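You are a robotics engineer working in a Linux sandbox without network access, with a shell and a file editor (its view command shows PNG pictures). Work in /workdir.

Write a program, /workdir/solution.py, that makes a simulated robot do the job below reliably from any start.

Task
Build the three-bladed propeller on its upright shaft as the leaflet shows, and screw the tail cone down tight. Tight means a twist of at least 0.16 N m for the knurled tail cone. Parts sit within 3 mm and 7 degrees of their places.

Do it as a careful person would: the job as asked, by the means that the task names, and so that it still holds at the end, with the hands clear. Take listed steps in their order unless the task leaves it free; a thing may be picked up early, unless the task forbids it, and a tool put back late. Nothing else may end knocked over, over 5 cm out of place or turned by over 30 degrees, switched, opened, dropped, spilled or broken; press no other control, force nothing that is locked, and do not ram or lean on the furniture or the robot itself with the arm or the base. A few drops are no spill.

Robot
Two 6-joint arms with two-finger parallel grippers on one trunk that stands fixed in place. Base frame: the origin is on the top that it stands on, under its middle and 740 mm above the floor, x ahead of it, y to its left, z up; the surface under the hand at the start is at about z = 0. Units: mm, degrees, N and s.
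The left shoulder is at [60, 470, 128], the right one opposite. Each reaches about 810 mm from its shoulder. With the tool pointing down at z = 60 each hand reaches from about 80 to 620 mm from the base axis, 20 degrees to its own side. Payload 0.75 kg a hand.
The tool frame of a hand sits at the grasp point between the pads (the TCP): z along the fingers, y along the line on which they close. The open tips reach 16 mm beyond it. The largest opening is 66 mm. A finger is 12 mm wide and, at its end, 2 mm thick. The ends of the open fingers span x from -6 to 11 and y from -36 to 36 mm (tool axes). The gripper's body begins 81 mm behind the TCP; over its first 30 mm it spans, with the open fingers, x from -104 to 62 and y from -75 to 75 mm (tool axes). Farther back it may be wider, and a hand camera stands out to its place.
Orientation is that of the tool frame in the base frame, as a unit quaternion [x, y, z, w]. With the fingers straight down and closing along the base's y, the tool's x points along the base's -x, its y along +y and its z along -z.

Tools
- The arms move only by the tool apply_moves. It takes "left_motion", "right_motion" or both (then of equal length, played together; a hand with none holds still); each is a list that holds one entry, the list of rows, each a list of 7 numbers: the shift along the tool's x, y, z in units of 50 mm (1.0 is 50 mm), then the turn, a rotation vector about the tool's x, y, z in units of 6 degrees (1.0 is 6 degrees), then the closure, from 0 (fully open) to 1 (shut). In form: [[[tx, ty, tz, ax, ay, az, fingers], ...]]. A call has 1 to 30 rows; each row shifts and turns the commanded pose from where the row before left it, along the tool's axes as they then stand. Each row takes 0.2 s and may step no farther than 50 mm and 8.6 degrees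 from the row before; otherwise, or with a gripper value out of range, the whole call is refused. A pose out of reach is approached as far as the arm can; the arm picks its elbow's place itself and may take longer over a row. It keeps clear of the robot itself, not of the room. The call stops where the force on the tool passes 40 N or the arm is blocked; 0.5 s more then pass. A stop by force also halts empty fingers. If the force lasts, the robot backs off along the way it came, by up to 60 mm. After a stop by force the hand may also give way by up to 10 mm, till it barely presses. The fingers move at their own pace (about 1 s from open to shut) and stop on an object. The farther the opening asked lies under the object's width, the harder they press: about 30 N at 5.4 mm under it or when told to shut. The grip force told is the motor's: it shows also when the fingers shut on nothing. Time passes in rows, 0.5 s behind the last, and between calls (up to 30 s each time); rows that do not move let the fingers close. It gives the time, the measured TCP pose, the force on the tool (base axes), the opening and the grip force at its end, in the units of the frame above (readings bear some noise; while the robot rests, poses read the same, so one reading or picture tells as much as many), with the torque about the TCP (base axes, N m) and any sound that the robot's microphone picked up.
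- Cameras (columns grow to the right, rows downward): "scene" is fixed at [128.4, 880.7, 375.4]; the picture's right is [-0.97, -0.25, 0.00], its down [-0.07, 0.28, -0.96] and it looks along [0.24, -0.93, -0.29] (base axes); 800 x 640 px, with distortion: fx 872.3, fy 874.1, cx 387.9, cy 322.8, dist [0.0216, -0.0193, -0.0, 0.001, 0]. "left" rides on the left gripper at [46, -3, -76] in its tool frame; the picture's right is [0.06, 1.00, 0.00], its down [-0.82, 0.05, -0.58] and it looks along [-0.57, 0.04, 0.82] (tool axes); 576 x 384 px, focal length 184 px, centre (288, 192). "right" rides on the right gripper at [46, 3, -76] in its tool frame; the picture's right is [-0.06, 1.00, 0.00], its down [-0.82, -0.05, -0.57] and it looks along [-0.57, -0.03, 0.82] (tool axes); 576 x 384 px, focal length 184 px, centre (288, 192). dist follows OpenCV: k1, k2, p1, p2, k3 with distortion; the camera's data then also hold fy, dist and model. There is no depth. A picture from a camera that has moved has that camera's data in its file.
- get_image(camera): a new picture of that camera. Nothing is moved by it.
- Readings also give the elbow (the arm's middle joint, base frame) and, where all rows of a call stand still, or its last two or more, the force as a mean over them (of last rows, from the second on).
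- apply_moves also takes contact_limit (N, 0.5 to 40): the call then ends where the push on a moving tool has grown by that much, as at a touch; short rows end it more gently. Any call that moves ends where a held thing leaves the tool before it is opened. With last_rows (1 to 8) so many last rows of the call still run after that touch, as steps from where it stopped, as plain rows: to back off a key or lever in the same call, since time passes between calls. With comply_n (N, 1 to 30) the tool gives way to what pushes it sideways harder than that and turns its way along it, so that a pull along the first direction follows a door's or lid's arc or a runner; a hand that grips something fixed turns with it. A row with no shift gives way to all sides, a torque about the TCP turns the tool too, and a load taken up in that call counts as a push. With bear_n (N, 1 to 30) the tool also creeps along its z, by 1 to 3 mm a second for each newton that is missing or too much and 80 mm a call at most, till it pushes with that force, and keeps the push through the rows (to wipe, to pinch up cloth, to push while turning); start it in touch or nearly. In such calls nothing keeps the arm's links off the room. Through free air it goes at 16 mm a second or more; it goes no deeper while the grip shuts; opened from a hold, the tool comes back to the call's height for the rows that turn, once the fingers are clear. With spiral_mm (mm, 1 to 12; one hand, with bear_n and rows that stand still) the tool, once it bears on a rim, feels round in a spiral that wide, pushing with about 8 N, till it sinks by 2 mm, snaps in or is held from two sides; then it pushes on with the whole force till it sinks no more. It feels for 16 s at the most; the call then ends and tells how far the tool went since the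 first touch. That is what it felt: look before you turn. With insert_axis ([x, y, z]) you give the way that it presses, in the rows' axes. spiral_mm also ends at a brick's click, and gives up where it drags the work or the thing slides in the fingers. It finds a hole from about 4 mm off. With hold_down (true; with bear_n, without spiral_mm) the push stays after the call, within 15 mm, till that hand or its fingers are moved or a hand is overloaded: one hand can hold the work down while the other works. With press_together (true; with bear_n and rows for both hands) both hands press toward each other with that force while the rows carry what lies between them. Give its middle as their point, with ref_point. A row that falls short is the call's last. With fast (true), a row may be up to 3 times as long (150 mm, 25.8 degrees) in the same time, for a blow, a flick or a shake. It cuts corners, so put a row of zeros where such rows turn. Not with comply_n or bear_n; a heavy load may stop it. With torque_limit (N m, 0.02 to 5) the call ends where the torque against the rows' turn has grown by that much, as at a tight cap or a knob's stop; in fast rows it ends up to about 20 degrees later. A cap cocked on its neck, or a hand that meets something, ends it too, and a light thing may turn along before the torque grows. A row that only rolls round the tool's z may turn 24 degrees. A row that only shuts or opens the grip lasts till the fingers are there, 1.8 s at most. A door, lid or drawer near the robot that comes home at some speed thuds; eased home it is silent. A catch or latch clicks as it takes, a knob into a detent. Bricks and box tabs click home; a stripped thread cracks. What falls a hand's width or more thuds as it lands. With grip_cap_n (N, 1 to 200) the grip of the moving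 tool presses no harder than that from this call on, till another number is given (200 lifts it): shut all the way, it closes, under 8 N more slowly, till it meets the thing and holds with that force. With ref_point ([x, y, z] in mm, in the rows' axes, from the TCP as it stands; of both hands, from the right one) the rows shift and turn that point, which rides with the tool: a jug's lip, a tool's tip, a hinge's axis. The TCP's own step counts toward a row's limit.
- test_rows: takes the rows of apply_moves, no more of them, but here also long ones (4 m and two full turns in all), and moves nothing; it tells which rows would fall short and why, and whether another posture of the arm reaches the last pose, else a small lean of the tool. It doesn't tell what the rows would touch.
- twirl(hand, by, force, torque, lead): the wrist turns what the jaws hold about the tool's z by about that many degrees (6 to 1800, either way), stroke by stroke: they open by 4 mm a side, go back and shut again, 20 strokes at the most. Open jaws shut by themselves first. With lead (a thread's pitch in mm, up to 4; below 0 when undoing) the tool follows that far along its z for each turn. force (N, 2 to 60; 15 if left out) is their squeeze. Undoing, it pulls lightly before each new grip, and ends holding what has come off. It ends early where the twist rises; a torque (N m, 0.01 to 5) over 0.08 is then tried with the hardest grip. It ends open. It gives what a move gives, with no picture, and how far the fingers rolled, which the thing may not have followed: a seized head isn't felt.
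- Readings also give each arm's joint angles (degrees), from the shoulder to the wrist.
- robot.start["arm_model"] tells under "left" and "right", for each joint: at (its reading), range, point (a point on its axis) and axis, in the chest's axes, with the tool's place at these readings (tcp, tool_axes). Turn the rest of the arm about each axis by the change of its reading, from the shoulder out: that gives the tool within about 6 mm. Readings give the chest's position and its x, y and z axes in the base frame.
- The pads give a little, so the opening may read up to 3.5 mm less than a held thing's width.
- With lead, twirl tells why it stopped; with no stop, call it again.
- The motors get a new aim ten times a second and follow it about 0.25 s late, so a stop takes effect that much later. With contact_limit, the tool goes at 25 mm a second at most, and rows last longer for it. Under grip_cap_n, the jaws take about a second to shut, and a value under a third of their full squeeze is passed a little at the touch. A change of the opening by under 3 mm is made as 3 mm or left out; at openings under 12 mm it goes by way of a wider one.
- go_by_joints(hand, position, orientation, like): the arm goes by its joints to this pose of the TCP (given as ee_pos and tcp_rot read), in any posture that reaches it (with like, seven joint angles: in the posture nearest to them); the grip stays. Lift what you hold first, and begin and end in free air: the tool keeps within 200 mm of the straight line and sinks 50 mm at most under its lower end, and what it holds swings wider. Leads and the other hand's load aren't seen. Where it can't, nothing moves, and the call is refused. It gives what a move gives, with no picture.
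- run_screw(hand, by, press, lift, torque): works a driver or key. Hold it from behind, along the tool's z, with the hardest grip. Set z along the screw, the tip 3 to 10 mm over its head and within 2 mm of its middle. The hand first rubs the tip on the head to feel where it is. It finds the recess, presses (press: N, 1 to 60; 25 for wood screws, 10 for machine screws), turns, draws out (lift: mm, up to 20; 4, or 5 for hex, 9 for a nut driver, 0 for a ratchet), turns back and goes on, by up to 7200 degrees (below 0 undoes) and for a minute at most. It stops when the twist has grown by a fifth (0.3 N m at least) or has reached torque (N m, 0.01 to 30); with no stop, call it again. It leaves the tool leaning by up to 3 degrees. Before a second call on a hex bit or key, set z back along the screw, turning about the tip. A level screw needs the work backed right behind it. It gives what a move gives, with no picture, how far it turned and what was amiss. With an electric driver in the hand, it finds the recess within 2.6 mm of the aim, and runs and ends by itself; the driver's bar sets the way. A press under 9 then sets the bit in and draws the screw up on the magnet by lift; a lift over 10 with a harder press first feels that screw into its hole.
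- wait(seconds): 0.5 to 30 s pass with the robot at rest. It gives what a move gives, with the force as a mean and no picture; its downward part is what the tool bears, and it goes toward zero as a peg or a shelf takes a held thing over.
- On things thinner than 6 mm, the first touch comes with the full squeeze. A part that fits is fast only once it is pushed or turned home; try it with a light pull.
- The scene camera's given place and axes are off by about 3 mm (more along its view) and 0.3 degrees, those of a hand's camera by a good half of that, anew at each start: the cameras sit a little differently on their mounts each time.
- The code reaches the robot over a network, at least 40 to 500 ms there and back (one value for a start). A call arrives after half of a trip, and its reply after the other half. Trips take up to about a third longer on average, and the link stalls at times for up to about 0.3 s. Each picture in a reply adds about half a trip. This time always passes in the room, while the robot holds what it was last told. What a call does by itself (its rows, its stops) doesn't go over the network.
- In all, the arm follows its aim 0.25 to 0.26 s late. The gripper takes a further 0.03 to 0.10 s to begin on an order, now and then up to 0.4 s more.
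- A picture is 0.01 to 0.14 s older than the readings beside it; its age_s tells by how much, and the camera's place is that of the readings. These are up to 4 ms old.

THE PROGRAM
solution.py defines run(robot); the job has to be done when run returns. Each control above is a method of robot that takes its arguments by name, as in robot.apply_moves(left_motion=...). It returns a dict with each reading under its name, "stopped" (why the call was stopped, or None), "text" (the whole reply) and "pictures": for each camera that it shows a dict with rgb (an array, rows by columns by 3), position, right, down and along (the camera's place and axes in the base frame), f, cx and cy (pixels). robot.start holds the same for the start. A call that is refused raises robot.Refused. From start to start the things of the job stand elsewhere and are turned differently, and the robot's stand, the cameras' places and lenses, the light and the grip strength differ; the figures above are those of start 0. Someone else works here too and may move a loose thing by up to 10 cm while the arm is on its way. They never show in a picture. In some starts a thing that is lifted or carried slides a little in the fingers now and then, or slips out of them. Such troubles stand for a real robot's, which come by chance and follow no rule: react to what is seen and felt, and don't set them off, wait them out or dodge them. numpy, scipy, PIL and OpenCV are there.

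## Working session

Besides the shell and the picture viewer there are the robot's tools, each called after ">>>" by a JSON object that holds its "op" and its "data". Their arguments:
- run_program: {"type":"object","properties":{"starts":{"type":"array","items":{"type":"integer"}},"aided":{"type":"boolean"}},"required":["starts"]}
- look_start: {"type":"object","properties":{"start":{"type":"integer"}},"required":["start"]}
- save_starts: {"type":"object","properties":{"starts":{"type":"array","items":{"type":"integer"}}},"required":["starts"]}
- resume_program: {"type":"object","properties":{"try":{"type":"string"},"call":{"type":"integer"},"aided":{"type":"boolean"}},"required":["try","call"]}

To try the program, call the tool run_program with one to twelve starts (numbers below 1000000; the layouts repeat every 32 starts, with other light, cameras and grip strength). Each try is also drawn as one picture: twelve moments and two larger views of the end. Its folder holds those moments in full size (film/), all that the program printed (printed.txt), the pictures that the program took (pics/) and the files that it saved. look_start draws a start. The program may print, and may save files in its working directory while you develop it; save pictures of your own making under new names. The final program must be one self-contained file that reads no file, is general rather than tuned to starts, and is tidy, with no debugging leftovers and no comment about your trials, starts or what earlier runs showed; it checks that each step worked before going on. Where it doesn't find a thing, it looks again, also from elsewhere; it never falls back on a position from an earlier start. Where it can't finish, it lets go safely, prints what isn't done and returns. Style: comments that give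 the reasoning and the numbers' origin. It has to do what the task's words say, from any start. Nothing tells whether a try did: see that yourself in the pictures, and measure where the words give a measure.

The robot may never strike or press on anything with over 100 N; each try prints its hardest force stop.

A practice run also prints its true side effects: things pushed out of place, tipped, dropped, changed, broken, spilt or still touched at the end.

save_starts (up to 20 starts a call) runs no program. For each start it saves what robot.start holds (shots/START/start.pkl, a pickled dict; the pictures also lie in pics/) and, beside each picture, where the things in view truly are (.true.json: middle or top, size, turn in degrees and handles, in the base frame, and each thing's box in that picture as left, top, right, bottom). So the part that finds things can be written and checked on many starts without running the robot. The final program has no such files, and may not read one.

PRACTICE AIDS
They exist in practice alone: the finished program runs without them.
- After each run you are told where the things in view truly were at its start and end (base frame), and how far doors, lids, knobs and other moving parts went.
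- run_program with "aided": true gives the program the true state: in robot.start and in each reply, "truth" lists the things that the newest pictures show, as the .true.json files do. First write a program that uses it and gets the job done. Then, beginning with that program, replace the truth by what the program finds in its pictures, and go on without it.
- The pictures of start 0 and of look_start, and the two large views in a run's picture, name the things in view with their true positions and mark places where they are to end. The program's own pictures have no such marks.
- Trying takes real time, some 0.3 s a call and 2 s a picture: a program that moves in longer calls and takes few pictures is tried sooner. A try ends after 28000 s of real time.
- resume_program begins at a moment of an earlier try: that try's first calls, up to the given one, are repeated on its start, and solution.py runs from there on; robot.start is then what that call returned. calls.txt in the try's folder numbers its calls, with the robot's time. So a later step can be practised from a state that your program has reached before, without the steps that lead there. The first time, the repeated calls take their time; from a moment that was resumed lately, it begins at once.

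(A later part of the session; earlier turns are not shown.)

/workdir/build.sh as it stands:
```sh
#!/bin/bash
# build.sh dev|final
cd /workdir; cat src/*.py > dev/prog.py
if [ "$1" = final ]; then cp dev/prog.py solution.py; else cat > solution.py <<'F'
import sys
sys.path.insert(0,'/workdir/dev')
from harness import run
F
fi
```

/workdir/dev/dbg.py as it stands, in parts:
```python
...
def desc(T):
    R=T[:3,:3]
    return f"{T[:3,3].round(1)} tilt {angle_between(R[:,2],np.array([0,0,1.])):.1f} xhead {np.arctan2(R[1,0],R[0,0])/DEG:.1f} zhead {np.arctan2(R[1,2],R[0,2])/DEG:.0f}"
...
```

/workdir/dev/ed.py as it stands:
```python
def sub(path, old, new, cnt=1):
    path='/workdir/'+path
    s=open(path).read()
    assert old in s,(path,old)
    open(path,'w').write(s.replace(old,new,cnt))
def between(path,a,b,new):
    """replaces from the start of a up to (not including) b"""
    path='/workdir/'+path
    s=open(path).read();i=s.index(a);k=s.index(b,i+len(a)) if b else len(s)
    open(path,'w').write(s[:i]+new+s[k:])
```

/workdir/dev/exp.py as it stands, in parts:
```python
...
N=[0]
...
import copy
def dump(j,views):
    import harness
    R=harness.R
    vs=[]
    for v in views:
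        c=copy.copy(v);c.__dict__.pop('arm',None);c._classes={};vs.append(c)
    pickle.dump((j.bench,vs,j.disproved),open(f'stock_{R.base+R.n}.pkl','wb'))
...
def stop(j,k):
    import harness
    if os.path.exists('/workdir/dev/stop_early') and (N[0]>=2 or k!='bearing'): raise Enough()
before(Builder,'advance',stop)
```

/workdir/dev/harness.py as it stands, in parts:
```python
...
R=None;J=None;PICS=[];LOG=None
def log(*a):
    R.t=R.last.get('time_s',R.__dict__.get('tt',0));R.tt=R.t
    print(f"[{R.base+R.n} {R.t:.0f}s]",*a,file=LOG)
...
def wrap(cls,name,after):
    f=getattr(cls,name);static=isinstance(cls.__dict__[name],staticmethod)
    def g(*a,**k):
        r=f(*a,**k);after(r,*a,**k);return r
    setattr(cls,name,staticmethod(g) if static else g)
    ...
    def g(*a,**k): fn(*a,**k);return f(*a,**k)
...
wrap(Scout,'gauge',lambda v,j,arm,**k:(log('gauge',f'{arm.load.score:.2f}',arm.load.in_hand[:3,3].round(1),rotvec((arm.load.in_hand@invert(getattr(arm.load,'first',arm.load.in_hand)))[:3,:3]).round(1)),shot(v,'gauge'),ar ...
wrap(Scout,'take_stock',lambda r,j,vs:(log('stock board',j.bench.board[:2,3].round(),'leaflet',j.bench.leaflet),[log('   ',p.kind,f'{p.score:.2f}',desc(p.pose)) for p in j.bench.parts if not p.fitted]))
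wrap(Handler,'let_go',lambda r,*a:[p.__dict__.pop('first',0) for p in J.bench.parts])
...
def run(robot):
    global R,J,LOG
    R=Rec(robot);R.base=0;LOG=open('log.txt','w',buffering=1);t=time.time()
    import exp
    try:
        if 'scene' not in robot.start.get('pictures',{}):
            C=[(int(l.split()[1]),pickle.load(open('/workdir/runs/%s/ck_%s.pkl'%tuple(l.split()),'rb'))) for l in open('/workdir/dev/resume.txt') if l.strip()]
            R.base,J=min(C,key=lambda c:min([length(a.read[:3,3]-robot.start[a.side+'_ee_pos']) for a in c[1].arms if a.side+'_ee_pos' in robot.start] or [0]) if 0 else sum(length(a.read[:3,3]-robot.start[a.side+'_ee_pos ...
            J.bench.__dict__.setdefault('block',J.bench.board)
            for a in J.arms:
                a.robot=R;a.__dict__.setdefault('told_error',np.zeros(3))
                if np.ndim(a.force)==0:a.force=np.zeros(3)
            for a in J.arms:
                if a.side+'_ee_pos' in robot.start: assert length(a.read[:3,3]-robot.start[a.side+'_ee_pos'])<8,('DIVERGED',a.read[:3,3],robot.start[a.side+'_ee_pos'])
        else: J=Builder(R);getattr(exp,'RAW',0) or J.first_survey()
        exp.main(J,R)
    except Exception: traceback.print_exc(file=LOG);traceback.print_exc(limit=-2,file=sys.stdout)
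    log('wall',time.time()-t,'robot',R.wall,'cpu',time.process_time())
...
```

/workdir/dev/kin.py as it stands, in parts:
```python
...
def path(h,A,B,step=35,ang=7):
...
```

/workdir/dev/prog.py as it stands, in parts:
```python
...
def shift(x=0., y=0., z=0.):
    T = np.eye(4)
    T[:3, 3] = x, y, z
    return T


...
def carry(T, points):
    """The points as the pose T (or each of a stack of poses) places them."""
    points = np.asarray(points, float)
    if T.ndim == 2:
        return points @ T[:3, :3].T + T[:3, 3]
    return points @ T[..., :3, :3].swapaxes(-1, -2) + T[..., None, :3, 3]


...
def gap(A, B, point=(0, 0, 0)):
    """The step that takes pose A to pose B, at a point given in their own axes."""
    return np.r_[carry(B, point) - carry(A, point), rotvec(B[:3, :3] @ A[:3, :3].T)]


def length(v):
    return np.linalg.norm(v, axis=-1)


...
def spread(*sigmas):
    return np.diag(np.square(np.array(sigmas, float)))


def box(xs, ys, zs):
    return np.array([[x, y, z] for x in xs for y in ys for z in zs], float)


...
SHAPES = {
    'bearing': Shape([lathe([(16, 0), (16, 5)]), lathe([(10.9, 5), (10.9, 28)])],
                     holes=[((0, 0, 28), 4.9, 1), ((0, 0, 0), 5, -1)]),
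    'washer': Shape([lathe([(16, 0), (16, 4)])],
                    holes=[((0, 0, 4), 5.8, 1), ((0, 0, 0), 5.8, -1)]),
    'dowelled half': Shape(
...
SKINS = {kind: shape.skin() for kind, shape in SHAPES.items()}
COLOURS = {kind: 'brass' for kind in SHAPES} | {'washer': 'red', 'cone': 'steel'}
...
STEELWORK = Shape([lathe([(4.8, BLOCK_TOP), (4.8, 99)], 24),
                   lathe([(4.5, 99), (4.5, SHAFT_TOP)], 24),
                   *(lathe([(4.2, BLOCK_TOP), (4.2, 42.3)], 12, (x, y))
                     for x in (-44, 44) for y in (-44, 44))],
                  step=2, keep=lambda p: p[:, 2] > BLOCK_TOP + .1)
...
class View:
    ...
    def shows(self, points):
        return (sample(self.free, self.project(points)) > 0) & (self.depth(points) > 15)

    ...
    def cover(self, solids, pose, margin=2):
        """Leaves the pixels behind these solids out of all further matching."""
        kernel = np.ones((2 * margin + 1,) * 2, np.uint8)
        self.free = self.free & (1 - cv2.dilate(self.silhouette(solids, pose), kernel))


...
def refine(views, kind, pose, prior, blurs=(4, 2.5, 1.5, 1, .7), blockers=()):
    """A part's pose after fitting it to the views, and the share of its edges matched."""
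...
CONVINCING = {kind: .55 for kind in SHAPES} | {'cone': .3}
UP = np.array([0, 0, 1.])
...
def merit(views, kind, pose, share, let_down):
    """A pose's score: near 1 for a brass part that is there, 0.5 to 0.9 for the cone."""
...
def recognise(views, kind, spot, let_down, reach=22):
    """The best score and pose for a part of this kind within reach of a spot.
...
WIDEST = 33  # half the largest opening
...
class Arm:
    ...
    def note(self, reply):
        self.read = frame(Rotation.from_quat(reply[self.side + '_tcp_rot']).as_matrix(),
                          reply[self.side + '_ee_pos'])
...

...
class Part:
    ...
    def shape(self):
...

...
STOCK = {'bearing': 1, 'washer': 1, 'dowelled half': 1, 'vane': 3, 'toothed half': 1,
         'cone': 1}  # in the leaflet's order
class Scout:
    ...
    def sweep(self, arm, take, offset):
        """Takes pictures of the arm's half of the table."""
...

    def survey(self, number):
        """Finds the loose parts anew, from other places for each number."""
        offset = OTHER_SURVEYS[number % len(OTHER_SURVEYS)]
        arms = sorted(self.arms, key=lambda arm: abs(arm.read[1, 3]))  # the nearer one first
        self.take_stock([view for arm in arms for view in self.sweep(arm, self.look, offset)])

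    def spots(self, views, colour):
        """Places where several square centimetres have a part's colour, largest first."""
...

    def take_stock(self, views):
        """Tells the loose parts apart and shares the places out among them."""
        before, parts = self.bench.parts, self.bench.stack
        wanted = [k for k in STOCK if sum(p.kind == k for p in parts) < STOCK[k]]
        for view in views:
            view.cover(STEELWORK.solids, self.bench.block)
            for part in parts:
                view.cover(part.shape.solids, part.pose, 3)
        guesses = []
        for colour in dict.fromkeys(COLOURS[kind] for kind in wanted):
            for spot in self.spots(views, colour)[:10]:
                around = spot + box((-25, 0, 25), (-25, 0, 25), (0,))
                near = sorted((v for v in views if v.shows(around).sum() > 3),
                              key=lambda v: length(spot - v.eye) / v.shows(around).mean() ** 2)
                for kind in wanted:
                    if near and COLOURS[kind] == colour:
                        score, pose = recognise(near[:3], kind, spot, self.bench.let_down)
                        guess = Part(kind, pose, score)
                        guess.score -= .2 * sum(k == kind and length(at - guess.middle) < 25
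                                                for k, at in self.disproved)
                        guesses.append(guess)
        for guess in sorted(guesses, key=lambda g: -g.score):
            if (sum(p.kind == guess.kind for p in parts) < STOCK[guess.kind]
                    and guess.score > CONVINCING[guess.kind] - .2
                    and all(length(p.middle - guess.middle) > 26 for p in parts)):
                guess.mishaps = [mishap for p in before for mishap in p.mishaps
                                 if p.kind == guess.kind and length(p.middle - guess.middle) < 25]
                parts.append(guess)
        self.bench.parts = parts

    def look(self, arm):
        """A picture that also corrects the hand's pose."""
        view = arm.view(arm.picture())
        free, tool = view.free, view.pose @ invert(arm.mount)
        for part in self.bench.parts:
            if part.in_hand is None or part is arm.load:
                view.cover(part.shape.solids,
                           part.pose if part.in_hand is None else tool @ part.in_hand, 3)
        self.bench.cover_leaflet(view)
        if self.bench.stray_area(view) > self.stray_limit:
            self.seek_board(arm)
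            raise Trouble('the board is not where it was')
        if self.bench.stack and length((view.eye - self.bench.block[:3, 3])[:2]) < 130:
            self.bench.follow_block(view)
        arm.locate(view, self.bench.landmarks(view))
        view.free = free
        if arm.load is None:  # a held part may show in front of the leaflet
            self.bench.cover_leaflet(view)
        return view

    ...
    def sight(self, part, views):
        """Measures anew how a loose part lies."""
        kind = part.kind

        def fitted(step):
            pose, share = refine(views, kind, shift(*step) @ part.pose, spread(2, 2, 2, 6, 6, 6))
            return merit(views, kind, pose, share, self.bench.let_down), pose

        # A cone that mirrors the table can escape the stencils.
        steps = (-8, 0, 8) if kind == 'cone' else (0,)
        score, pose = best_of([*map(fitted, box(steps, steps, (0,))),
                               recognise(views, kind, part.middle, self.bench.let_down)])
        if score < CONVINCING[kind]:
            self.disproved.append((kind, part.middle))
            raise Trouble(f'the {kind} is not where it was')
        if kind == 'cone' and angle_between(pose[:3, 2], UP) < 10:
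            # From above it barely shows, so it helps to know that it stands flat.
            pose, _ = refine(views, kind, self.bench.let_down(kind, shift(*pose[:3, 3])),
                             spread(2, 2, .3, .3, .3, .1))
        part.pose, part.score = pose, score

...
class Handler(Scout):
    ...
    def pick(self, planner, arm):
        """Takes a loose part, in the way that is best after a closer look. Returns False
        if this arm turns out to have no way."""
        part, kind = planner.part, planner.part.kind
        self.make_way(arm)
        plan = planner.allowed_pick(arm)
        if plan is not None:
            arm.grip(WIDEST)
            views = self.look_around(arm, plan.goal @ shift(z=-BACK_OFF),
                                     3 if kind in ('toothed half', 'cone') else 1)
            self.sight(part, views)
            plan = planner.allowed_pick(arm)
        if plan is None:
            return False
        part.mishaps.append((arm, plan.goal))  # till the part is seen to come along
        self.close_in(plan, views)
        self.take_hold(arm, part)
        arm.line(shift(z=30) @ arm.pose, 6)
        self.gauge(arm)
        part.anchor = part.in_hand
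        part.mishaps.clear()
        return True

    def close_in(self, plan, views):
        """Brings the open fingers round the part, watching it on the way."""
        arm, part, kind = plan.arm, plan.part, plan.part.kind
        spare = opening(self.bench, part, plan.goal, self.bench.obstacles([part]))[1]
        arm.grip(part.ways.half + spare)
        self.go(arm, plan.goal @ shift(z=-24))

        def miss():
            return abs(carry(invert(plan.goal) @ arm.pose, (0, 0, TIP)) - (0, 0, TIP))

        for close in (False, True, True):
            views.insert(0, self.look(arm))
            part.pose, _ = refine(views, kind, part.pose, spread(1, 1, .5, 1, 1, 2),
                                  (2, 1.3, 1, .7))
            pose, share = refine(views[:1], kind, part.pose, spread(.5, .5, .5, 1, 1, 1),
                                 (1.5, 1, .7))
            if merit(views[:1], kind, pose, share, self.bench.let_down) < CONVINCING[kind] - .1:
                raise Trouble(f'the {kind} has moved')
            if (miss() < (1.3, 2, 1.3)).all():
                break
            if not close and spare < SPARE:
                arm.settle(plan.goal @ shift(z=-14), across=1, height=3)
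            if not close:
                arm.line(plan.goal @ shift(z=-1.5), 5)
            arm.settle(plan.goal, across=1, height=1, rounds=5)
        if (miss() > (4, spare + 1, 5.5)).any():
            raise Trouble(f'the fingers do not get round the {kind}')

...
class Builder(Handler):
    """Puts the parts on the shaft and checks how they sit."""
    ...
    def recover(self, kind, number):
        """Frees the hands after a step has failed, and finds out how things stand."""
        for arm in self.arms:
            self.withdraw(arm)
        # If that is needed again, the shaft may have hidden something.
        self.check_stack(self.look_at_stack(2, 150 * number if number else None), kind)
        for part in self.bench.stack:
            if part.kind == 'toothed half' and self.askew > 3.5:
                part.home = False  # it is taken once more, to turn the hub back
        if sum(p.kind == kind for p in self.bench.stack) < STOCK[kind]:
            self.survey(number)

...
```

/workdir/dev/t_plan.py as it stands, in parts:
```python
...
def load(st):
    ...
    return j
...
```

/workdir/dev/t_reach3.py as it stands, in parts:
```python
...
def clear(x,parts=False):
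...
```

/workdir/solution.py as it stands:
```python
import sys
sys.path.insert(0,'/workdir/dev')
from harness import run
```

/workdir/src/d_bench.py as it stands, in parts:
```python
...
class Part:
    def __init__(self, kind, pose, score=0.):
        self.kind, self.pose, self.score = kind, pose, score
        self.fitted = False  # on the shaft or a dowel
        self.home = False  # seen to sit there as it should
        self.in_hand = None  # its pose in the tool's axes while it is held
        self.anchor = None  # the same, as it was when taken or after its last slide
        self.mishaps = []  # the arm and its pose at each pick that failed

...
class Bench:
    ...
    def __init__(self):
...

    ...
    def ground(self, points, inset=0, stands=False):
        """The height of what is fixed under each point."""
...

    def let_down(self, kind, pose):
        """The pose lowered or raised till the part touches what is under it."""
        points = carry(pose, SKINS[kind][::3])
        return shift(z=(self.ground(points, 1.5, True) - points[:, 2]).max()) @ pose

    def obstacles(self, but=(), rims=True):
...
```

```bash
cd /workdir; python3 - <<'E'
import sys; sys.path.insert(0,'dev')
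from ed import *
sub('dev/harness.py',"""        if 'scene' not in robot.start.get('pictures',{}):
""","""        if 'scene' not in robot.start.get('pictures',{}) and os.path.exists('/workdir/dev/graft'):
            J=pickle.load(open(open('/workdir/dev/graft').read().strip(),'rb'));R.base=49
            rep=R.wait(seconds=.5)
            for a in J.arms:
                a.robot=R
                if a.side+'_ee_pos' in rep:
                    a.note(rep)
                    if a.side=='left': a.aim=a.read;a.closure=1-a.half/WIDEST
            for p in J.bench.parts: p.__dict__.setdefault('under',None)
            log('graft',[k for k in rep if 'pos' in k])
            J.recover('bearing',0)
        elif 'scene' not in robot.start.get('pictures',{}):
""")
E
echo /workdir/runs/052_start213/ck_26.pkl > dev/graft; cat runs/052_start213/log.txt | head -30
```

```text
[26 0s] stock board [270. -62.] leaflet [  0.   480.46]
[26 0s]     toothed half 1.14 [372.3 115.3  12.5] tilt 0.9 xhead 162.9 zhead -26
[26 0s]     vane 1.13 [ 293.4 -203.5   31.3] tilt 4.1 xhead -89.9 zhead -111
[26 0s]     vane 1.09 [435.2 -86.   14.7] tilt 31.7 xhead -144.9 zhead -51
[26 0s]     washer 1.07 [220.6 143.3  20.1] tilt 3.3 xhead -150.0 zhead 164
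[26 0s]     vane 1.03 [ 108.2 -107.3   10. ] tilt 17.5 xhead -59.0 zhead 6
[26 0s]     bearing 0.98 [362.6 216.6   7.1] tilt 27.9 xhead 93.8 zhead 92
[26 0s]     dowelled half 0.80 [432.8  14.8   8. ] tilt 16.3 xhead -10.0 zhead 2
[26 0s]     cone 0.73 [437.4  90.5  20.1] tilt 105.7 xhead -106.3 zhead 65
[26 0s] CHECKPOINT 26 bearing
[28 0s] === PLAN bearing left cost 0.7 at [363. 217.   7.] lean 9 grip 20
[32 0s] sight bearing 1.00 [362.1 216.9   7.1] tilt 28.3 xhead 94.2 zhead 90
[33 0s] === PLAN bearing left cost 0.5 at [362. 217.   7.] lean 9 grip 20
[39 79s] grip left 0 -> 10.55 24.0
[41 79s] gauge 0.79 [ 9.1  0.  25.7] [0. 0. 0.]
[41 79s] picked True lean 8 grip 21
[41 79s] start_on
[44 79s] gauge 0.75 [ 9.2  0.  26.2] [-0.1  0.1  0. ]
[51 79s] gauge 0.74 [10.5  0.  29.9] [-0.1  1.3  0. ]
[51 79s] miss [ 0.1 -0.1 79.   1.4  1.3  0.1]
[52 100s] miss [ 0.5 -0.7 80.1  1.3  1.2  0.1]
[53 102s] miss [ 0.8 -0.1 79.4  1.4  1.3  0.1]
[54 103s] miss [ 0.5  0.6 75.3  2.   1.4  0.2]
[55 104s] miss [ 0.8  0.  69.5  2.5  1.5  0.1]
[56 104s] gauge 0.72 [10.8 -0.  29.5] [0.  1.3 0. ]
[56 104s] miss [ 0.4 -0.1 69.7  2.2  1.6  0.1]
[57 107s] miss [ 1.8 -1.1 60.9 -0.8 -0.4  0.3]
[59 112s] miss [ 2.1 -1.1 59.9 -0.9 -0.2  0.2]
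[62 112s] gauge 0.73 [10.8 -0.1 29.2] [ 0.3  1.3 -0.1]
[62 112s] miss [ 0.8 -0.4 57.  -0.9  0.   0.3]
```

>>> {"op": "resume_program", "data": {"try": "051_start213", "call": 49}}

```text
start 213: the program ran to its end; ended at 249 s after 81 calls; force stops 0; side effects: none; picture: runs/053_start213/film.png
truly, at the start (base frame, mm): flanged stern bearing middle [362.0, 210.0, 20.0], turned -71.0 degrees; red thrust washer middle [220.0, 130.0, 22.0], turned -90.0 degrees; dowelled hub half middle [435.0, 2.0, 18.0], turned -11.0 degrees; propeller vane middle [123.0, -147.0, 6.0], turned -59.0 degrees; propeller vane middle [293.0, -247.0, 30.0], turned -90.0 degrees; propeller vane middle [410.0, -117.0, 16.0], turned -145.0 degrees; toothed hub half middle [372.0, 102.0, 22.0], turned 164.0 degrees; knurled tail cone middle [444.0, 94.0, 14.0], turned 101.0 degrees; blue shaft block middle [270.0, -75.0, 64.0], turned -90.0 degrees; propeller board middle [295.0, -75.0, 18.0], turned -90.0 degrees; propeller leaflet middle [575.0, -75.0, 133.0], turned -90.0 degrees; yellow duster middle [278.0, 406.0, 13.0], its own corners [[166.0, 330.0, 1.0], [383.0, 336.0, 1.0], [379.0, 491.0, 1.0], [178.0, 490.0, 1.0]], 40% lying open
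truly, at the end (base frame, mm): flanged stern bearing middle [376.0, 109.0, 46.0], turned -123.0 degrees; red thrust washer middle [220.0, 130.0, 22.0], turned -90.0 degrees; dowelled hub half middle [435.0, 2.0, 18.0], turned -11.0 degrees; propeller vane middle [123.0, -147.0, 6.0], turned -59.0 degrees; propeller vane middle [293.0, -247.0, 30.0], turned -90.0 degrees; propeller vane middle [410.0, -117.0, 15.0], turned -145.0 degrees; toothed hub half middle [372.0, 102.0, 22.0], turned 164.0 degrees; knurled tail cone middle [444.0, 94.0, 14.0], turned 101.0 degrees; yellow duster middle [278.0, 406.0, 13.0], its own corners [[166.0, 330.0, 1.0], [383.0, 336.0, 1.0], [379.0, 491.0, 1.0], [178.0, 490.0, 1.0]], 40% lying open; red tape gun middle [294.0, 679.0, 29.0], turned 10.0 degrees; propeller leaflet middle [575.0, -75.0, 133.0], turned -90.0 degrees; blue shaft block middle [270.0, -75.0, 64.0], turned -90.0 degrees; propeller board middle [295.0, -75.0, 18.0], turned -90.0 degrees
Starting over on a part: the bearing is not where it was
ENOUGH
```

```bash
cd /workdir; cat runs/053_start213/log.txt; ls runs/053_start213
```

```text
[50 98s] graft ['left_ee_pos', 'right_ee_pos', 'chest position']
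[50 98s] RECOVER bearing 0
[50 98s] CHECKPOINT 50 recover
[53 101s] travel right [-25.42  33.59 -65.55   4.29  25.08 -22.34]
[60 101s] on_stack bearing 0.10 [ 0.6  0.2 67.   0.3 -1.3  0.1]
[60 101s] stack []
[86 101s] stock board [270. -62.] leaflet [  0.   480.46]
[86 101s]     vane 1.12 [ 293.4 -203.6   31.5] tilt 4.2 xhead -89.8 zhead -106
[86 101s]     vane 1.08 [435.  -86.1  15.2] tilt 29.3 xhead -145.0 zhead -54
[86 101s]     washer 1.07 [220.6 143.4  20. ] tilt 2.1 xhead 28.9 zhead 127
[86 101s]     vane 1.03 [ 108.1 -107.4    9.9] tilt 17.6 xhead -58.9 zhead 6
[86 101s]     toothed half 0.88 [372.4 115.7  13.4] tilt 1.8 xhead 45.7 zhead -81
[86 101s]     dowelled half 0.80 [433.   15.2   7.4] tilt 16.1 xhead -10.5 zhead 2
[86 101s]     cone 0.72 [437.7  90.9  19.3] tilt 105.2 xhead -119.0 zhead 65
[86 101s]     bearing 0.41 [364.9 359.7   0.7] tilt 8.6 xhead 150.7 zhead 162
[86 101s] CHECKPOINT 86 bearing
[88 101s] === PLAN bearing left cost 0.9 at [365. 360.   1.] lean 11 grip 20
[92 101s] TROUBLE the bearing is not where it was
[92 101s] RECOVER bearing 0
[92 101s] CHECKPOINT 92 recover
[102 101s] on_stack bearing 0.10 [-0.2 -0.4 78.3 -0.  -0.1 -0.1]
[102 101s] stack []
[127 101s] stock board [270. -62.] leaflet [  0.   480.46]
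[127 101s]     vane 1.12 [ 293.3 -203.6   31.3] tilt 4.2 xhead -89.8 zhead -107
[127 101s]     vane 1.09 [435.1 -86.   15.1] tilt 28.4 xhead -145.1 zhead -53
[127 101s]     washer 1.08 [220.6 143.3  20. ] tilt 2.2 xhead 29.3 zhead 151
[127 101s]     vane 1.02 [ 108.3 -107.3   10.1] tilt 17.6 xhead -59.1 zhead 5
[127 101s]     toothed half 0.93 [372.7 115.4  12.9] tilt 0.7 xhead -75.5 zhead -133
[127 101s]     dowelled half 0.81 [433.   15.2   7.2] tilt 16.3 xhead -10.9 zhead 2
[127 101s]     cone 0.80 [437.7  90.8  19.5] tilt 106.2 xhead -116.9 zhead 66
[127 101s]     bearing 0.36 [370.6 421.6  13.1] tilt 98.6 xhead 124.1 zhead -90
[130 248s] wall 152.97969818115234 robot 101.69496989250183 cpu 52.366199456
calls.txt
ck_50.pkl
ck_86.pkl
ck_92.pkl
film
film.png
log.txt
pics
printed.txt
rec.pkl
solution.py
stock_127.pkl
stock_86.pkl
v
```

```bash
cd /workdir; python3 - <<'E'
import sys; sys.path.insert(0,'dev')
from ed import *
sub('src/d_bench.py',"""    def __init__(self, kind, pose, score=0.):
        self.kind, self.pose, self.score = kind, pose, score
""","""    def __init__(self, kind, pose, score=0., under=None):
        self.kind, self.pose, self.score = kind, pose, score
        self.under = under  # another loose part, if it has fallen on one
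""")
sub('src/d_bench.py','''    def let_down(self, kind, pose):
        """The pose lowered or raised till the part touches what is under it."""
        points = carry(pose, SKINS[kind][::3])
        return shift(z=(self.ground(points, 1.5, True) - points[:, 2]).max()) @ pose
''','''    def let_down(self, kind, pose, under=None):
        """The pose lowered or raised till the part touches what is fixed under it, or the
        loose part that is named."""
        points = carry(pose, SKINS[kind][::3])
        tops = self.ground(points, 1.5, True)
        if under is not None:
            skin = carry(under.pose, SKINS[under.kind][::2])
            over = length(points[:, None, :2] - skin[:, :2]) < 2.5  # the skin's spacing
            tops = np.maximum(tops, (over * skin[:, 2]).max(1))
        return shift(z=(tops - points[:, 2]).max()) @ pose

    def onto(self, under):
        """A let_down for parts that lie on this loose part; with None, on what is fixed."""
        return functools.partial(self.let_down, under=under)
''')
E
./build.sh dev; cat > dev/t_pile.py <<'E'
import sys,pickle,time
sys.path.insert(0,'/workdir/dev')
import harness
from harness import *
f=sys.argv[1];kinds=sys.argv[2].split(',')
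bench,views,dis=pickle.load(open(f,'rb'))
J=pickle.load(open('/workdir/runs/053_start213/ck_86.pkl','rb'))
for v in views: v.cover(STEELWORK.solids,bench.block)
for p in J.bench.parts:
    if p.score<.55: continue
    for kind in kinds:
        if kind==p.kind and kind!='vane': continue
        spot=p.middle+(0,0,15)
        around = spot + box((-25, 0, 25), (-25, 0, 25), (0,))
        near = sorted((v for v in views if v.shows(around).sum() > 3), key=lambda v: length(spot - v.eye) / v.shows(around).mean() ** 2)
        t=time.time()
        s,T=recognise(near[:3],kind,spot,J.bench.onto(p))
        m=carry(T,SHAPES[kind].middle)
        print(kind,'on',p.kind,f'{s:.2f}',desc(T),'off',(m-p.middle).round(),f'afloat {T[2,3]-J.bench.let_down(kind,T,p)[2,3]:.1f} raised {T[2,3]-J.bench.let_down(kind,T)[2,3]:.1f} {time.time()-t:.1f}s',flush=True)
E
(python3 dev/t_pile.py runs/053_start213/stock_86.pkl 'bearing,dowelled half,cone' > /tmp/a.txt 2>&1 &  python3 dev/t_pile.py runs/053_start213/stock_127.pkl 'bearing,toothed half,vane' > /tmp/b.txt 2>&1; wait); cat /tmp/a.txt; echo; cat /tmp/b.txt
```

```text
bearing on vane 0.26 [ 285.9 -228.1   49.6] tilt 101.5 xhead 149.9 zhead -28 off [ 5. -1. 17.] afloat -5.1 raised 21.2 0.6s
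dowelled half on vane 0.34 [ 289.  -247.6   33.3] tilt 145.2 xhead -148.5 zhead 20 off [  1. -12.  -5.] afloat -20.0 raised -5.0 1.6s
cone on vane -0.01 [ 316.6 -213.7   36.5] tilt 2.6 xhead -1.3 zhead -34 off [24. 20. 26.] afloat -2.6 raised 13.1 1.3s
bearing on vane 0.31 [ 378.1 -107.7   32.2] tilt 93.5 xhead 165.5 zhead -10 off [-18.  -7.  16.] afloat -2.1 raised 4.1 0.6s
dowelled half on vane 0.40 [ 399.2 -107.1   10.7] tilt 18.8 xhead 25.2 zhead -69 off [-10.  -7.   6.] afloat -11.5 raised -7.9 1.6s
cone on vane -0.01 [ 451.7 -111.8   27.8] tilt 105.1 xhead 34.5 zhead -148 off [ 26. -18.   7.] afloat -2.1 raised 8.4 1.2s
bearing on washer -0.26 [220.5 144.5  21.5] tilt 20.2 xhead -1.0 zhead -79 off [ 1. -4. 13.] afloat -7.9 raised -0.5 0.4s
dowelled half on washer -0.40 [233.1 141.4  26. ] tilt 14.8 xhead 180.0 zhead 143 off [10. -0. 15.] afloat -3.0 raised 2.7 1.2s
cone on washer 0.12 [220.3 144.3  20. ] tilt 19.2 xhead -2.1 zhead -83 off [ 1. -5. 16.] afloat -9.1 raised -2.0 0.8s
bearing on vane 0.32 [ 148.4 -142.    16.5] tilt 105.1 xhead 25.2 zhead -171 off [ 11. -11.   7.] afloat -6.7 raised -0.7 0.6s
dowelled half on vane 0.28 [ 129.7 -140.8   -3.5] tilt 21.3 xhead -92.8 zhead -106 off [  5. -11.   1.] afloat -13.2 raised -11.1 1.6s
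cone on vane -0.05 [ 103.4 -121.1   32.2] tilt 106.6 xhead 90.4 zhead -95 off [-22.  -6.  21.] afloat 0.6 raised 12.3 1.2s
bearing on toothed half 0.72 [376.5 122.2  31.8] tilt 0.9 xhead -2.1 zhead 26 off [ 4.  7. 22.] afloat -2.2 raised 19.6 0.8s
dowelled half on toothed half 0.50 [375.1 114.7  20. ] tilt 20.8 xhead -0.3 zhead 167 off [-1.  0.  7.] afloat -20.9 raised 0.6 1.9s
cone on toothed half -0.04 [405.  112.3  47.5] tilt 103.9 xhead 63.1 zhead -111 off [ 26. -20.  20.] afloat 0.3 raised 16.5 1.6s
bearing on dowelled half 0.22 [411.5  26.2  38.5] tilt 90.6 xhead -121.4 zhead -20 off [-11.   6.  20.] afloat -2.3 raised 10.5 0.8s
cone on dowelled half 0.06 [483.   -9.5  27. ] tilt 110.9 xhead 6.0 zhead -176 off [ 29. -26.   2.] afloat -1.4 raised 5.9 1.5s
bearing on cone -0.07 [441.3 107.2  45. ] tilt 102.2 xhead 10.1 zhead 179 off [-18.  -0.  28.] afloat -3.5 raised 16.9 0.6s
dowelled half on cone -0.22 [445.1  93.4  37.2] tilt 28.8 xhead 52.9 zhead 72 off [ 1. -9. 33.] afloat -1.1 raised 27.2 1.4s

bearing on vane 0.24 [ 286.4 -227.2   48.8] tilt 101.5 xhead 152.9 zhead -29 off [ 5.  0. 17.] afloat -5.9 raised 20.4 0.6s
toothed half on vane 0.19 [ 301.4 -248.1   22.9] tilt 24.1 xhead -70.9 zhead -153 off [  4. -16.   3.] afloat -12.7 raised 0.6 1.3s
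vane on vane 0.92 [ 293.3 -203.6   31.4] tilt 4.2 xhead -89.8 zhead -107 off [-0. -0. -0.] afloat -13.9 raised 0.0 2.7s
bearing on vane 0.31 [ 378.5 -107.6   32.3] tilt 95.0 xhead 165.9 zhead -10 off [-18.  -7.  15.] afloat -2.1 raised 4.1 0.6s
toothed half on vane 0.46 [ 399.6 -106.4    8.6] tilt 17.6 xhead 105.9 zhead -80 off [-10.  -6.   3.] afloat -13.5 raised -11.0 1.3s
vane on vane 0.89 [435.1 -86.   15.1] tilt 28.5 xhead -145.1 zhead -53 off [ 0.  0. -0.] afloat -16.9 raised 0.4 2.6s
bearing on washer -0.25 [220.6 144.6  21.7] tilt 19.1 xhead -89.6 zhead -81 off [ 1. -3. 13.] afloat -7.2 raised -0.2 0.4s
toothed half on washer -0.53 [230.9 140.3  40.8] tilt 172.3 xhead 39.9 zhead 42 off [11. -2.  9.] afloat -4.9 raised -0.5 0.9s
vane on washer -0.32 [262.5 168.4  29.3] tilt 6.2 xhead -139.5 zhead 15 off [19.  5. 10.] afloat 0.2 raised 7.9 1.5s
bearing on vane 0.31 [ 140.2 -140.4   11.3] tilt 5.9 xhead 150.9 zhead -11 off [18. -7. 19.] afloat 0.6 raised 9.6 0.6s
toothed half on vane 0.34 [ 132.  -141.3   -7.4] tilt 28.8 xhead -46.1 zhead -152 off [  4. -10.  -5.] afloat -20.6 raised -18.2 1.3s
vane on vane 0.82 [ 108.3 -107.3   10.1] tilt 17.6 xhead -59.1 zhead 5 off [0. 0. 0.] afloat -14.2 raised -0.4 2.5s
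bearing on toothed half 0.72 [376.  122.2  32. ] tilt 1.5 xhead -0.4 zhead 12 off [ 4.  7. 23.] afloat -2.0 raised 19.6 0.8s
vane on toothed half 0.59 [404.4 142.1  28.4] tilt 22.3 xhead -141.0 zhead -59 off [8. 8. 3.] afloat -9.7 raised 7.2 3.5s
bearing on dowelled half 0.19 [410.1  21.3  40.4] tilt 92.4 xhead -167.4 zhead -6 off [-12.   5.  22.] afloat -1.2 raised 12.3 0.7s
toothed half on dowelled half 0.15 [426.9  19.4  20.2] tilt 20.0 xhead 48.5 zhead 8 off [-6.  5. 12.] afloat -13.2 raised 10.4 1.5s
vane on dowelled half 0.42 [478.1  22.1  17.2] tilt 22.0 xhead -172.4 zhead -83 off [12.  3. -1.] afloat -14.0 raised 4.0 3.1s
bearing on cone 0.03 [433.3 122.6  44.4] tilt 93.9 xhead 51.1 zhead -81 off [-10.   1.  29.] afloat -2.7 raised 27.0 0.5s
toothed half on cone -0.20 [453.3 114.6  43.3] tilt 26.7 xhead -31.0 zhead -53 off [11.  4. 38.] afloat 3.1 raised 32.3 1.1s
vane on cone 0.09 [440.2 110.8  36.3] tilt 6.0 xhead 5.1 zhead -97 off [25.  6. 23.] afloat -2.5 raised 23.2 2.5s
```

```bash
cd /workdir; python3 - <<'E'
import sys; sys.path.insert(0,'dev')
from ed import *
between('src/e_job.py',"    def take_stock(self, views):","    def look(self, arm):",'''    def guess(self, views, kind, spot, under=None):
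        """A part of this kind near a spot, as it best explains the three best views."""
        around = spot + box((-25, 0, 25), (-25, 0, 25), (0,))
        near = sorted((v for v in views if v.shows(around).sum() > 3),
                      key=lambda v: length(spot - v.eye) / v.shows(around).mean() ** 2)
        if not near:
            return Part(kind, shift(*spot), -1, under)
        score, pose = recognise(near[:3], kind, spot, self.bench.onto(under))
        part = Part(kind, pose, score, under)
        part.score -= .2 * sum(k == kind and length(at - part.middle) < 25
                               for k, at in self.disproved)
        part.mishaps = [mishap for p in self.bench.parts for mishap in p.mishaps
                        if p.kind == kind and length(p.middle - part.middle) < 25]
        return part

    def take_stock(self, views, sought=None):
        """Tells the loose parts apart and shares the places out among them."""
        parts = self.bench.stack
        wanted = [k for k in STOCK if sum(p.kind == k for p in parts) < STOCK[k]]
        for view in views:
            view.cover(STEELWORK.solids, self.bench.block)
            for part in parts:
                view.cover(part.shape.solids, part.pose, 3)
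        guesses = [self.guess(views, kind, spot)
                   for colour in dict.fromkeys(COLOURS[kind] for kind in wanted)
                   for spot in self.spots(views, colour)[:10]
                   for kind in wanted if COLOURS[kind] == colour]
        for guess in sorted(guesses, key=lambda g: -g.score):
            if (sum(p.kind == guess.kind for p in parts) < STOCK[guess.kind]
                    and guess.score > CONVINCING[guess.kind] - .2
                    and all(length(p.middle - guess.middle) > 26 for p in parts)):
                parts.append(guess)
        self.bench.parts = parts if sought is None else self.search_piles(views, sought, parts)

    def search_piles(self, views, kind, parts):
        """A part that shows nowhere else may have fallen on another loose one. Returns the
        parts, with such a find in the place of the doubtful ones of its kind."""
        sure = [p for p in parts if p.fitted or p.score > CONVINCING[p.kind]]
        if sum(p.kind == kind for p in sure) == STOCK[kind]:
            return parts
        guesses = [self.guess(views, kind, p.middle + 15 * UP, p) for p in sure if not p.fitted]
        for guess in sorted(guesses, key=lambda g: -g.score):
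            # A fit that only mistakes the lower part for this one sinks 10 mm or more into it.
            afloat = gap(self.bench.let_down(kind, guess.pose, guess.under), guess.pose)[2]
            if (guess.score > CONVINCING[kind] and abs(afloat) < 5
                    and all(length(p.middle - guess.middle) > 26
                            for p in sure if p is not guess.under)):
                return [p for p in parts if p in sure or p.kind != kind] + [guess]
        return parts

''')
sub('src/e_job.py','''    def survey(self, number):
        """Finds the loose parts anew, from other places for each number."""
''','''    def survey(self, sought, number):
        """Finds the loose parts anew, from other places for each number."""
''')
sub('src/e_job.py','''        self.take_stock([view for arm in arms for view in self.sweep(arm, self.look, offset)])
''','''        views = [view for arm in arms for view in self.sweep(arm, self.look, offset)]
        self.take_stock(views, sought)
''')
sub('src/e_job.py','''        kind = part.kind

        def fitted(step):
            pose, share = refine(views, kind, shift(*step) @ part.pose, spread(2, 2, 2, 6, 6, 6))
            return merit(views, kind, pose, share, self.bench.let_down), pose
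''','''        kind, let_down = part.kind, self.bench.onto(part.under)

        def fitted(step):
            pose, share = refine(views, kind, shift(*step) @ part.pose, spread(2, 2, 2, 6, 6, 6))
            return merit(views, kind, pose, share, let_down), pose
''')
sub('src/e_job.py',"recognise(views, kind, part.middle, self.bench.let_down)])","recognise(views, kind, part.middle, let_down)])")
sub('src/e_job.py',"pose, _ = refine(views, kind, self.bench.let_down(kind, shift(*pose[:3, 3])),","pose, _ = refine(views, kind, let_down(kind, shift(*pose[:3, 3])),")
sub('src/f_work.py',"""            if merit(views[:1], kind, pose, share, self.bench.let_down) < CONVINCING[kind] - .1:
""","""            score = merit(views[:1], kind, pose, share, self.bench.onto(part.under))
            if score < CONVINCING[kind] - .1:
""")
sub('src/f_work.py',"""        part.anchor = part.in_hand
        part.mishaps.clear()
""","""        part.anchor, part.under = part.in_hand, None
        part.mishaps.clear()
""")
sub('src/g_build.py',"self.survey(number)","self.survey(kind, number)")
sub('dev/harness.py',"wrap(Scout,'take_stock',lambda r,j,vs:","wrap(Scout,'take_stock',lambda r,j,vs,*a:")
sub('dev/exp.py',"def dump(j,views):","def dump(j,views,*a):")
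sub('dev/exp.py',"(N[0]>=2 or k!='bearing')","(N[0]>=4 or k!='bearing')")
E
./build.sh dev; cat > dev/t_pile2.py <<'E'
import sys,pickle,time
sys.path.insert(0,'/workdir/dev')
from prog import *
import prog
from dbg import desc
bench,views,dis=pickle.load(open(sys.argv[1],'rb'))
J=Builder.__new__(Builder);J.bench=bench;J.disproved=dis
for p in bench.parts: p.under=None
t=time.time();J.take_stock(views,'bearing')
for p in J.bench.parts: print(p.kind,f'{p.score:.2f}',desc(p.pose),p.under and p.under.kind)
print(time.time()-t)
E
(python3 dev/t_pile2.py runs/053_start213/stock_86.pkl > /tmp/a.txt 2>&1 &  python3 dev/t_pile2.py runs/052_start213/stock_26.pkl > /tmp/b.txt 2>&1; wait); cat /tmp/a.txt; echo; cat /tmp/b.txt
```

```text
vane 1.12 [ 293.4 -203.6   31.5] tilt 4.2 xhead -89.8 zhead -106 None
vane 1.08 [435.  -86.1  15.2] tilt 29.3 xhead -145.0 zhead -54 None
washer 1.07 [220.6 143.4  20. ] tilt 2.1 xhead 28.9 zhead 127 None
vane 1.03 [ 108.1 -107.4    9.9] tilt 17.6 xhead -58.9 zhead 6 None
toothed half 0.88 [372.4 115.7  13.4] tilt 1.8 xhead 45.7 zhead -81 None
dowelled half 0.80 [433.   15.2   7.4] tilt 16.1 xhead -10.5 zhead 2 None
cone 0.72 [437.7  90.9  19.3] tilt 105.2 xhead -119.0 zhead 65 None
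bearing 0.72 [376.5 122.2  31.8] tilt 0.9 xhead -2.1 zhead 26 toothed half
28.868435621261597

toothed half 1.14 [372.3 115.3  12.5] tilt 0.9 xhead 162.9 zhead -26 None
vane 1.13 [ 293.4 -203.5   31.3] tilt 4.1 xhead -89.9 zhead -111 None
vane 1.09 [435.2 -86.   14.7] tilt 31.7 xhead -144.9 zhead -51 None
washer 1.07 [220.6 143.3  20.1] tilt 3.3 xhead -150.0 zhead 164 None
vane 1.03 [ 108.2 -107.3   10. ] tilt 17.5 xhead -59.0 zhead 6 None
bearing 0.98 [362.6 216.6   7.1] tilt 27.9 xhead 93.8 zhead 92 None
dowelled half 0.80 [432.8  14.8   8. ] tilt 16.3 xhead -10.0 zhead 2 None
cone 0.73 [437.4  90.5  20.1] tilt 105.7 xhead -106.3 zhead 65 None
29.993493795394897
```

```bash
cd /workdir; rm dev/stop_early
```

```text
(no output)
```

>>> {"op": "resume_program", "data": {"try": "051_start213", "call": 49}}

```text
start 213: the program ran to its end; ended at 1004 s after 567 calls; force stops 0; side effects: none; picture: runs/054_start213/film.png
truly, at the start (base frame, mm): flanged stern bearing middle [362.0, 210.0, 20.0], turned -71.0 degrees; red thrust washer middle [220.0, 130.0, 22.0], turned -90.0 degrees; dowelled hub half middle [435.0, 2.0, 18.0], turned -11.0 degrees; propeller vane middle [123.0, -147.0, 6.0], turned -59.0 degrees; propeller vane middle [293.0, -247.0, 30.0], turned -90.0 degrees; propeller vane middle [410.0, -117.0, 16.0], turned -145.0 degrees; toothed hub half middle [372.0, 102.0, 22.0], turned 164.0 degrees; knurled tail cone middle [444.0, 94.0, 14.0], turned 101.0 degrees; blue shaft block middle [270.0, -75.0, 64.0], turned -90.0 degrees; propeller board middle [295.0, -75.0, 18.0], turned -90.0 degrees; propeller leaflet middle [575.0, -75.0, 133.0], turned -90.0 degrees; yellow duster middle [278.0, 406.0, 13.0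], its own corners [[166.0, 330.0, 1.0], [383.0, 336.0, 1.0], [379.0, 491.0, 1.0], [178.0, 490.0, 1.0]], 40% lying open
truly, at the end (base frame, mm): flanged stern bearing middle [270.0, -76.0, 52.0], turned -145.0 degrees; red thrust washer middle [270.0, -76.0, 68.0], turned 10.0 degrees; dowelled hub half middle [270.0, -76.0, 81.0], turned -89.0 degrees; propeller vane middle [270.0, -123.0, 85.0], turned -90.0 degrees; propeller vane middle [310.0, -52.0, 85.0], turned 31.0 degrees; propeller vane middle [229.0, -53.0, 85.0], turned 150.0 degrees; toothed hub half middle [270.0, -76.0, 92.0], turned 150.0 degrees; knurled tail cone middle [270.0, -76.0, 122.0], turned 145.0 degrees; yellow duster middle [278.0, 406.0, 13.0], its own corners [[166.0, 330.0, 1.0], [383.0, 336.0, 1.0], [379.0, 491.0, 1.0], [178.0, 490.0, 1.0]], 40% lying open; propeller leaflet middle [575.0, -75.0, 133.0], turned -90.0 degrees; propeller board middle [295.0, -76.0, 18.0], turned -90.0 degrees; blue shaft block middle [270.0, -76.0, 64.0], turned -90.0 degrees
BUILT
```

```bash
cd /workdir; rm dev/graft; ./build.sh final; cp solution.py bak/solution_055.py; mkdir -p bak/c13; cp src/*.py bak/c13/; python3 -c "import solution" && python3 -m pyflakes solution.py 2>&1 | head; awk 'length>100' solution.py | head; diff bak/solution_049.py solution.py; grep -n "stock\|on toothed\|sight bearing\|snug\|TROUBLE\|picked" runs/054_start213/log.txt | head -30
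```

```text
python3.13: No module named pyflakes
1030c1030
<     def __init__(self, kind, pose, score=0.):
---
>     def __init__(self, kind, pose, score=0., under=None):
1031a1032
>         self.under = under  # another loose part, if it has fallen on one
1109,1110c1110,1112
<     def let_down(self, kind, pose):
<         """The pose lowered or raised till the part touches what is under it."""
---
>     def let_down(self, kind, pose, under=None):
>         """The pose lowered or raised till the part touches what is fixed under it, or the
>         loose part that is named."""
1112c1114,1123
<         return shift(z=(self.ground(points, 1.5, True) - points[:, 2]).max()) @ pose
---
>         tops = self.ground(points, 1.5, True)
>         if under is not None:
>             skin = carry(under.pose, SKINS[under.kind][::2])
>             over = length(points[:, None, :2] - skin[:, :2]) < 2.5  # the skin's spacing
>             tops = np.maximum(tops, (over * skin[:, 2]).max(1))
>         return shift(z=(tops - points[:, 2]).max()) @ pose
> 
>     def onto(self, under):
>         """A let_down for parts that lie on this loose part; with None, on what is fixed."""
>         return functools.partial(self.let_down, under=under)
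1639c1650
<     def survey(self, number):
---
>     def survey(self, sought, number):
1643c1654,1655
<         self.take_stock([view for arm in arms for view in self.sweep(arm, self.look, offset)])
---
>         views = [view for arm in arms for view in self.sweep(arm, self.look, offset)]
>         self.take_stock(views, sought)
1667c1679,1694
<     def take_stock(self, views):
---
>     def guess(self, views, kind, spot, under=None):
>         """A part of this kind near a spot, as it best explains the three best views."""
>         around = spot + box((-25, 0, 25), (-25, 0, 25), (0,))
>         near = sorted((v for v in views if v.shows(around).sum() > 3),
>                       key=lambda v: length(spot - v.eye) / v.shows(around).mean() ** 2)
>         if not near:
>             return Part(kind, shift(*spot), -1, under)
>         score, pose = recognise(near[:3], kind, spot, self.bench.onto(under))
>         part = Part(kind, pose, score, under)
>         part.score -= .2 * sum(k == kind and length(at - part.middle) < 25
>                                for k, at in self.disproved)
>         part.mishaps = [mishap for p in self.bench.parts for mishap in p.mishaps
>                         if p.kind == kind and length(p.middle - part.middle) < 25]
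>         return part
> 
>     def take_stock(self, views, sought=None):
1669c1696
<         before, parts = self.bench.parts, self.bench.stack
---
>         parts = self.bench.stack
1675,1687c1702,1705
<         guesses = []
<         for colour in dict.fromkeys(COLOURS[kind] for kind in wanted):
<             for spot in self.spots(views, colour)[:10]:
<                 around = spot + box((-25, 0, 25), (-25, 0, 25), (0,))
<                 near = sorted((v for v in views if v.shows(around).sum() > 3),
<                               key=lambda v: length(spot - v.eye) / v.shows(around).mean() ** 2)
<                 for kind in wanted:
<                     if near and COLOURS[kind] == colour:
<                         score, pose = recognise(near[:3], kind, spot, self.bench.let_down)
<                         guess = Part(kind, pose, score)
<                         guess.score -= .2 * sum(k == kind and length(at - guess.middle) < 25
<                                                 for k, at in self.disproved)
<                         guesses.append(guess)
---
>         guesses = [self.guess(views, kind, spot)
>                    for colour in dict.fromkeys(COLOURS[kind] for kind in wanted)
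>                    for spot in self.spots(views, colour)[:10]
>                    for kind in wanted if COLOURS[kind] == colour]
1692,1693d1709
<                 guess.mishaps = [mishap for p in before for mishap in p.mishaps
<                                  if p.kind == guess.kind and length(p.middle - guess.middle) < 25]
1695c1711,1727
<         self.bench.parts = parts
---
>         self.bench.parts = parts if sought is None else self.search_piles(views, sought, parts)
> 
>     def search_piles(self, views, kind, parts):
>         """A part that shows nowhere else may have fallen on another loose one. Returns the
>         parts, with such a find in the place of the doubtful ones of its kind."""
>         sure = [p for p in parts if p.fitted or p.score > CONVINCING[p.kind]]
>         if sum(p.kind == kind for p in sure) == STOCK[kind]:
>             return parts
>         guesses = [self.guess(views, kind, p.middle + 15 * UP, p) for p in sure if not p.fitted]
>         for guess in sorted(guesses, key=lambda g: -g.score):
>             # A fit that only mistakes the lower part for this one sinks 10 mm or more into it.
>             afloat = gap(self.bench.let_down(kind, guess.pose, guess.under), guess.pose)[2]
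>             if (guess.score > CONVINCING[kind] and abs(afloat) < 5
>                     and all(length(p.middle - guess.middle) > 26
>                             for p in sure if p is not guess.under)):
>                 return [p for p in parts if p in sure or p.kind != kind] + [guess]
>         return parts
1763c1795
<         kind = part.kind
---
>         kind, let_down = part.kind, self.bench.onto(part.under)
1767c1799
<             return merit(views, kind, pose, share, self.bench.let_down), pose
---
>             return merit(views, kind, pose, share, let_down), pose
1772c1804
<                                recognise(views, kind, part.middle, self.bench.let_down)])
---
>                                recognise(views, kind, part.middle, let_down)])
1778c1810
<             pose, _ = refine(views, kind, self.bench.let_down(kind, shift(*pose[:3, 3])),
---
>             pose, _ = refine(views, kind, let_down(kind, shift(*pose[:3, 3])),
1827c1859
<         part.anchor = part.in_hand
---
>         part.anchor, part.under = part.in_hand, None
1847c1879,1880
<             if merit(views[:1], kind, pose, share, self.bench.let_down) < CONVINCING[kind] - .1:
---
>             score = merit(views[:1], kind, pose, share, self.bench.onto(part.under))
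>             if score < CONVINCING[kind] - .1:
2365c2398
<             self.survey(number)
---
>             self.survey(kind, number)
7:[86 101s] stock board [270. -62.] leaflet [  0.   480.46]
18:[92 101s] sight bearing 0.80 [377.2 122.3  32.3] tilt 0.9 xhead 1.8 zhead 139
22:[102 191s] picked True lean 21 grip 21
46:[140 246s] picked True lean 20 grip 21
74:[190 318s] picked True lean 10 grip 30
100:[234 386s] picked True lean 16 grip 10
127:[271 434s] picked True lean 5 grip 1
153:[305 486s] picked True lean 37 grip 23
180:[351 558s] picked True lean 18 grip 20
209:[395 628s] picked True lean 6 grip 111
218:[422 676s] picked True lean 48 grip 60
228:[454 729s] picked True lean 1 grip 1
292:[604 982s] snug 0.328 roll -135.3
```

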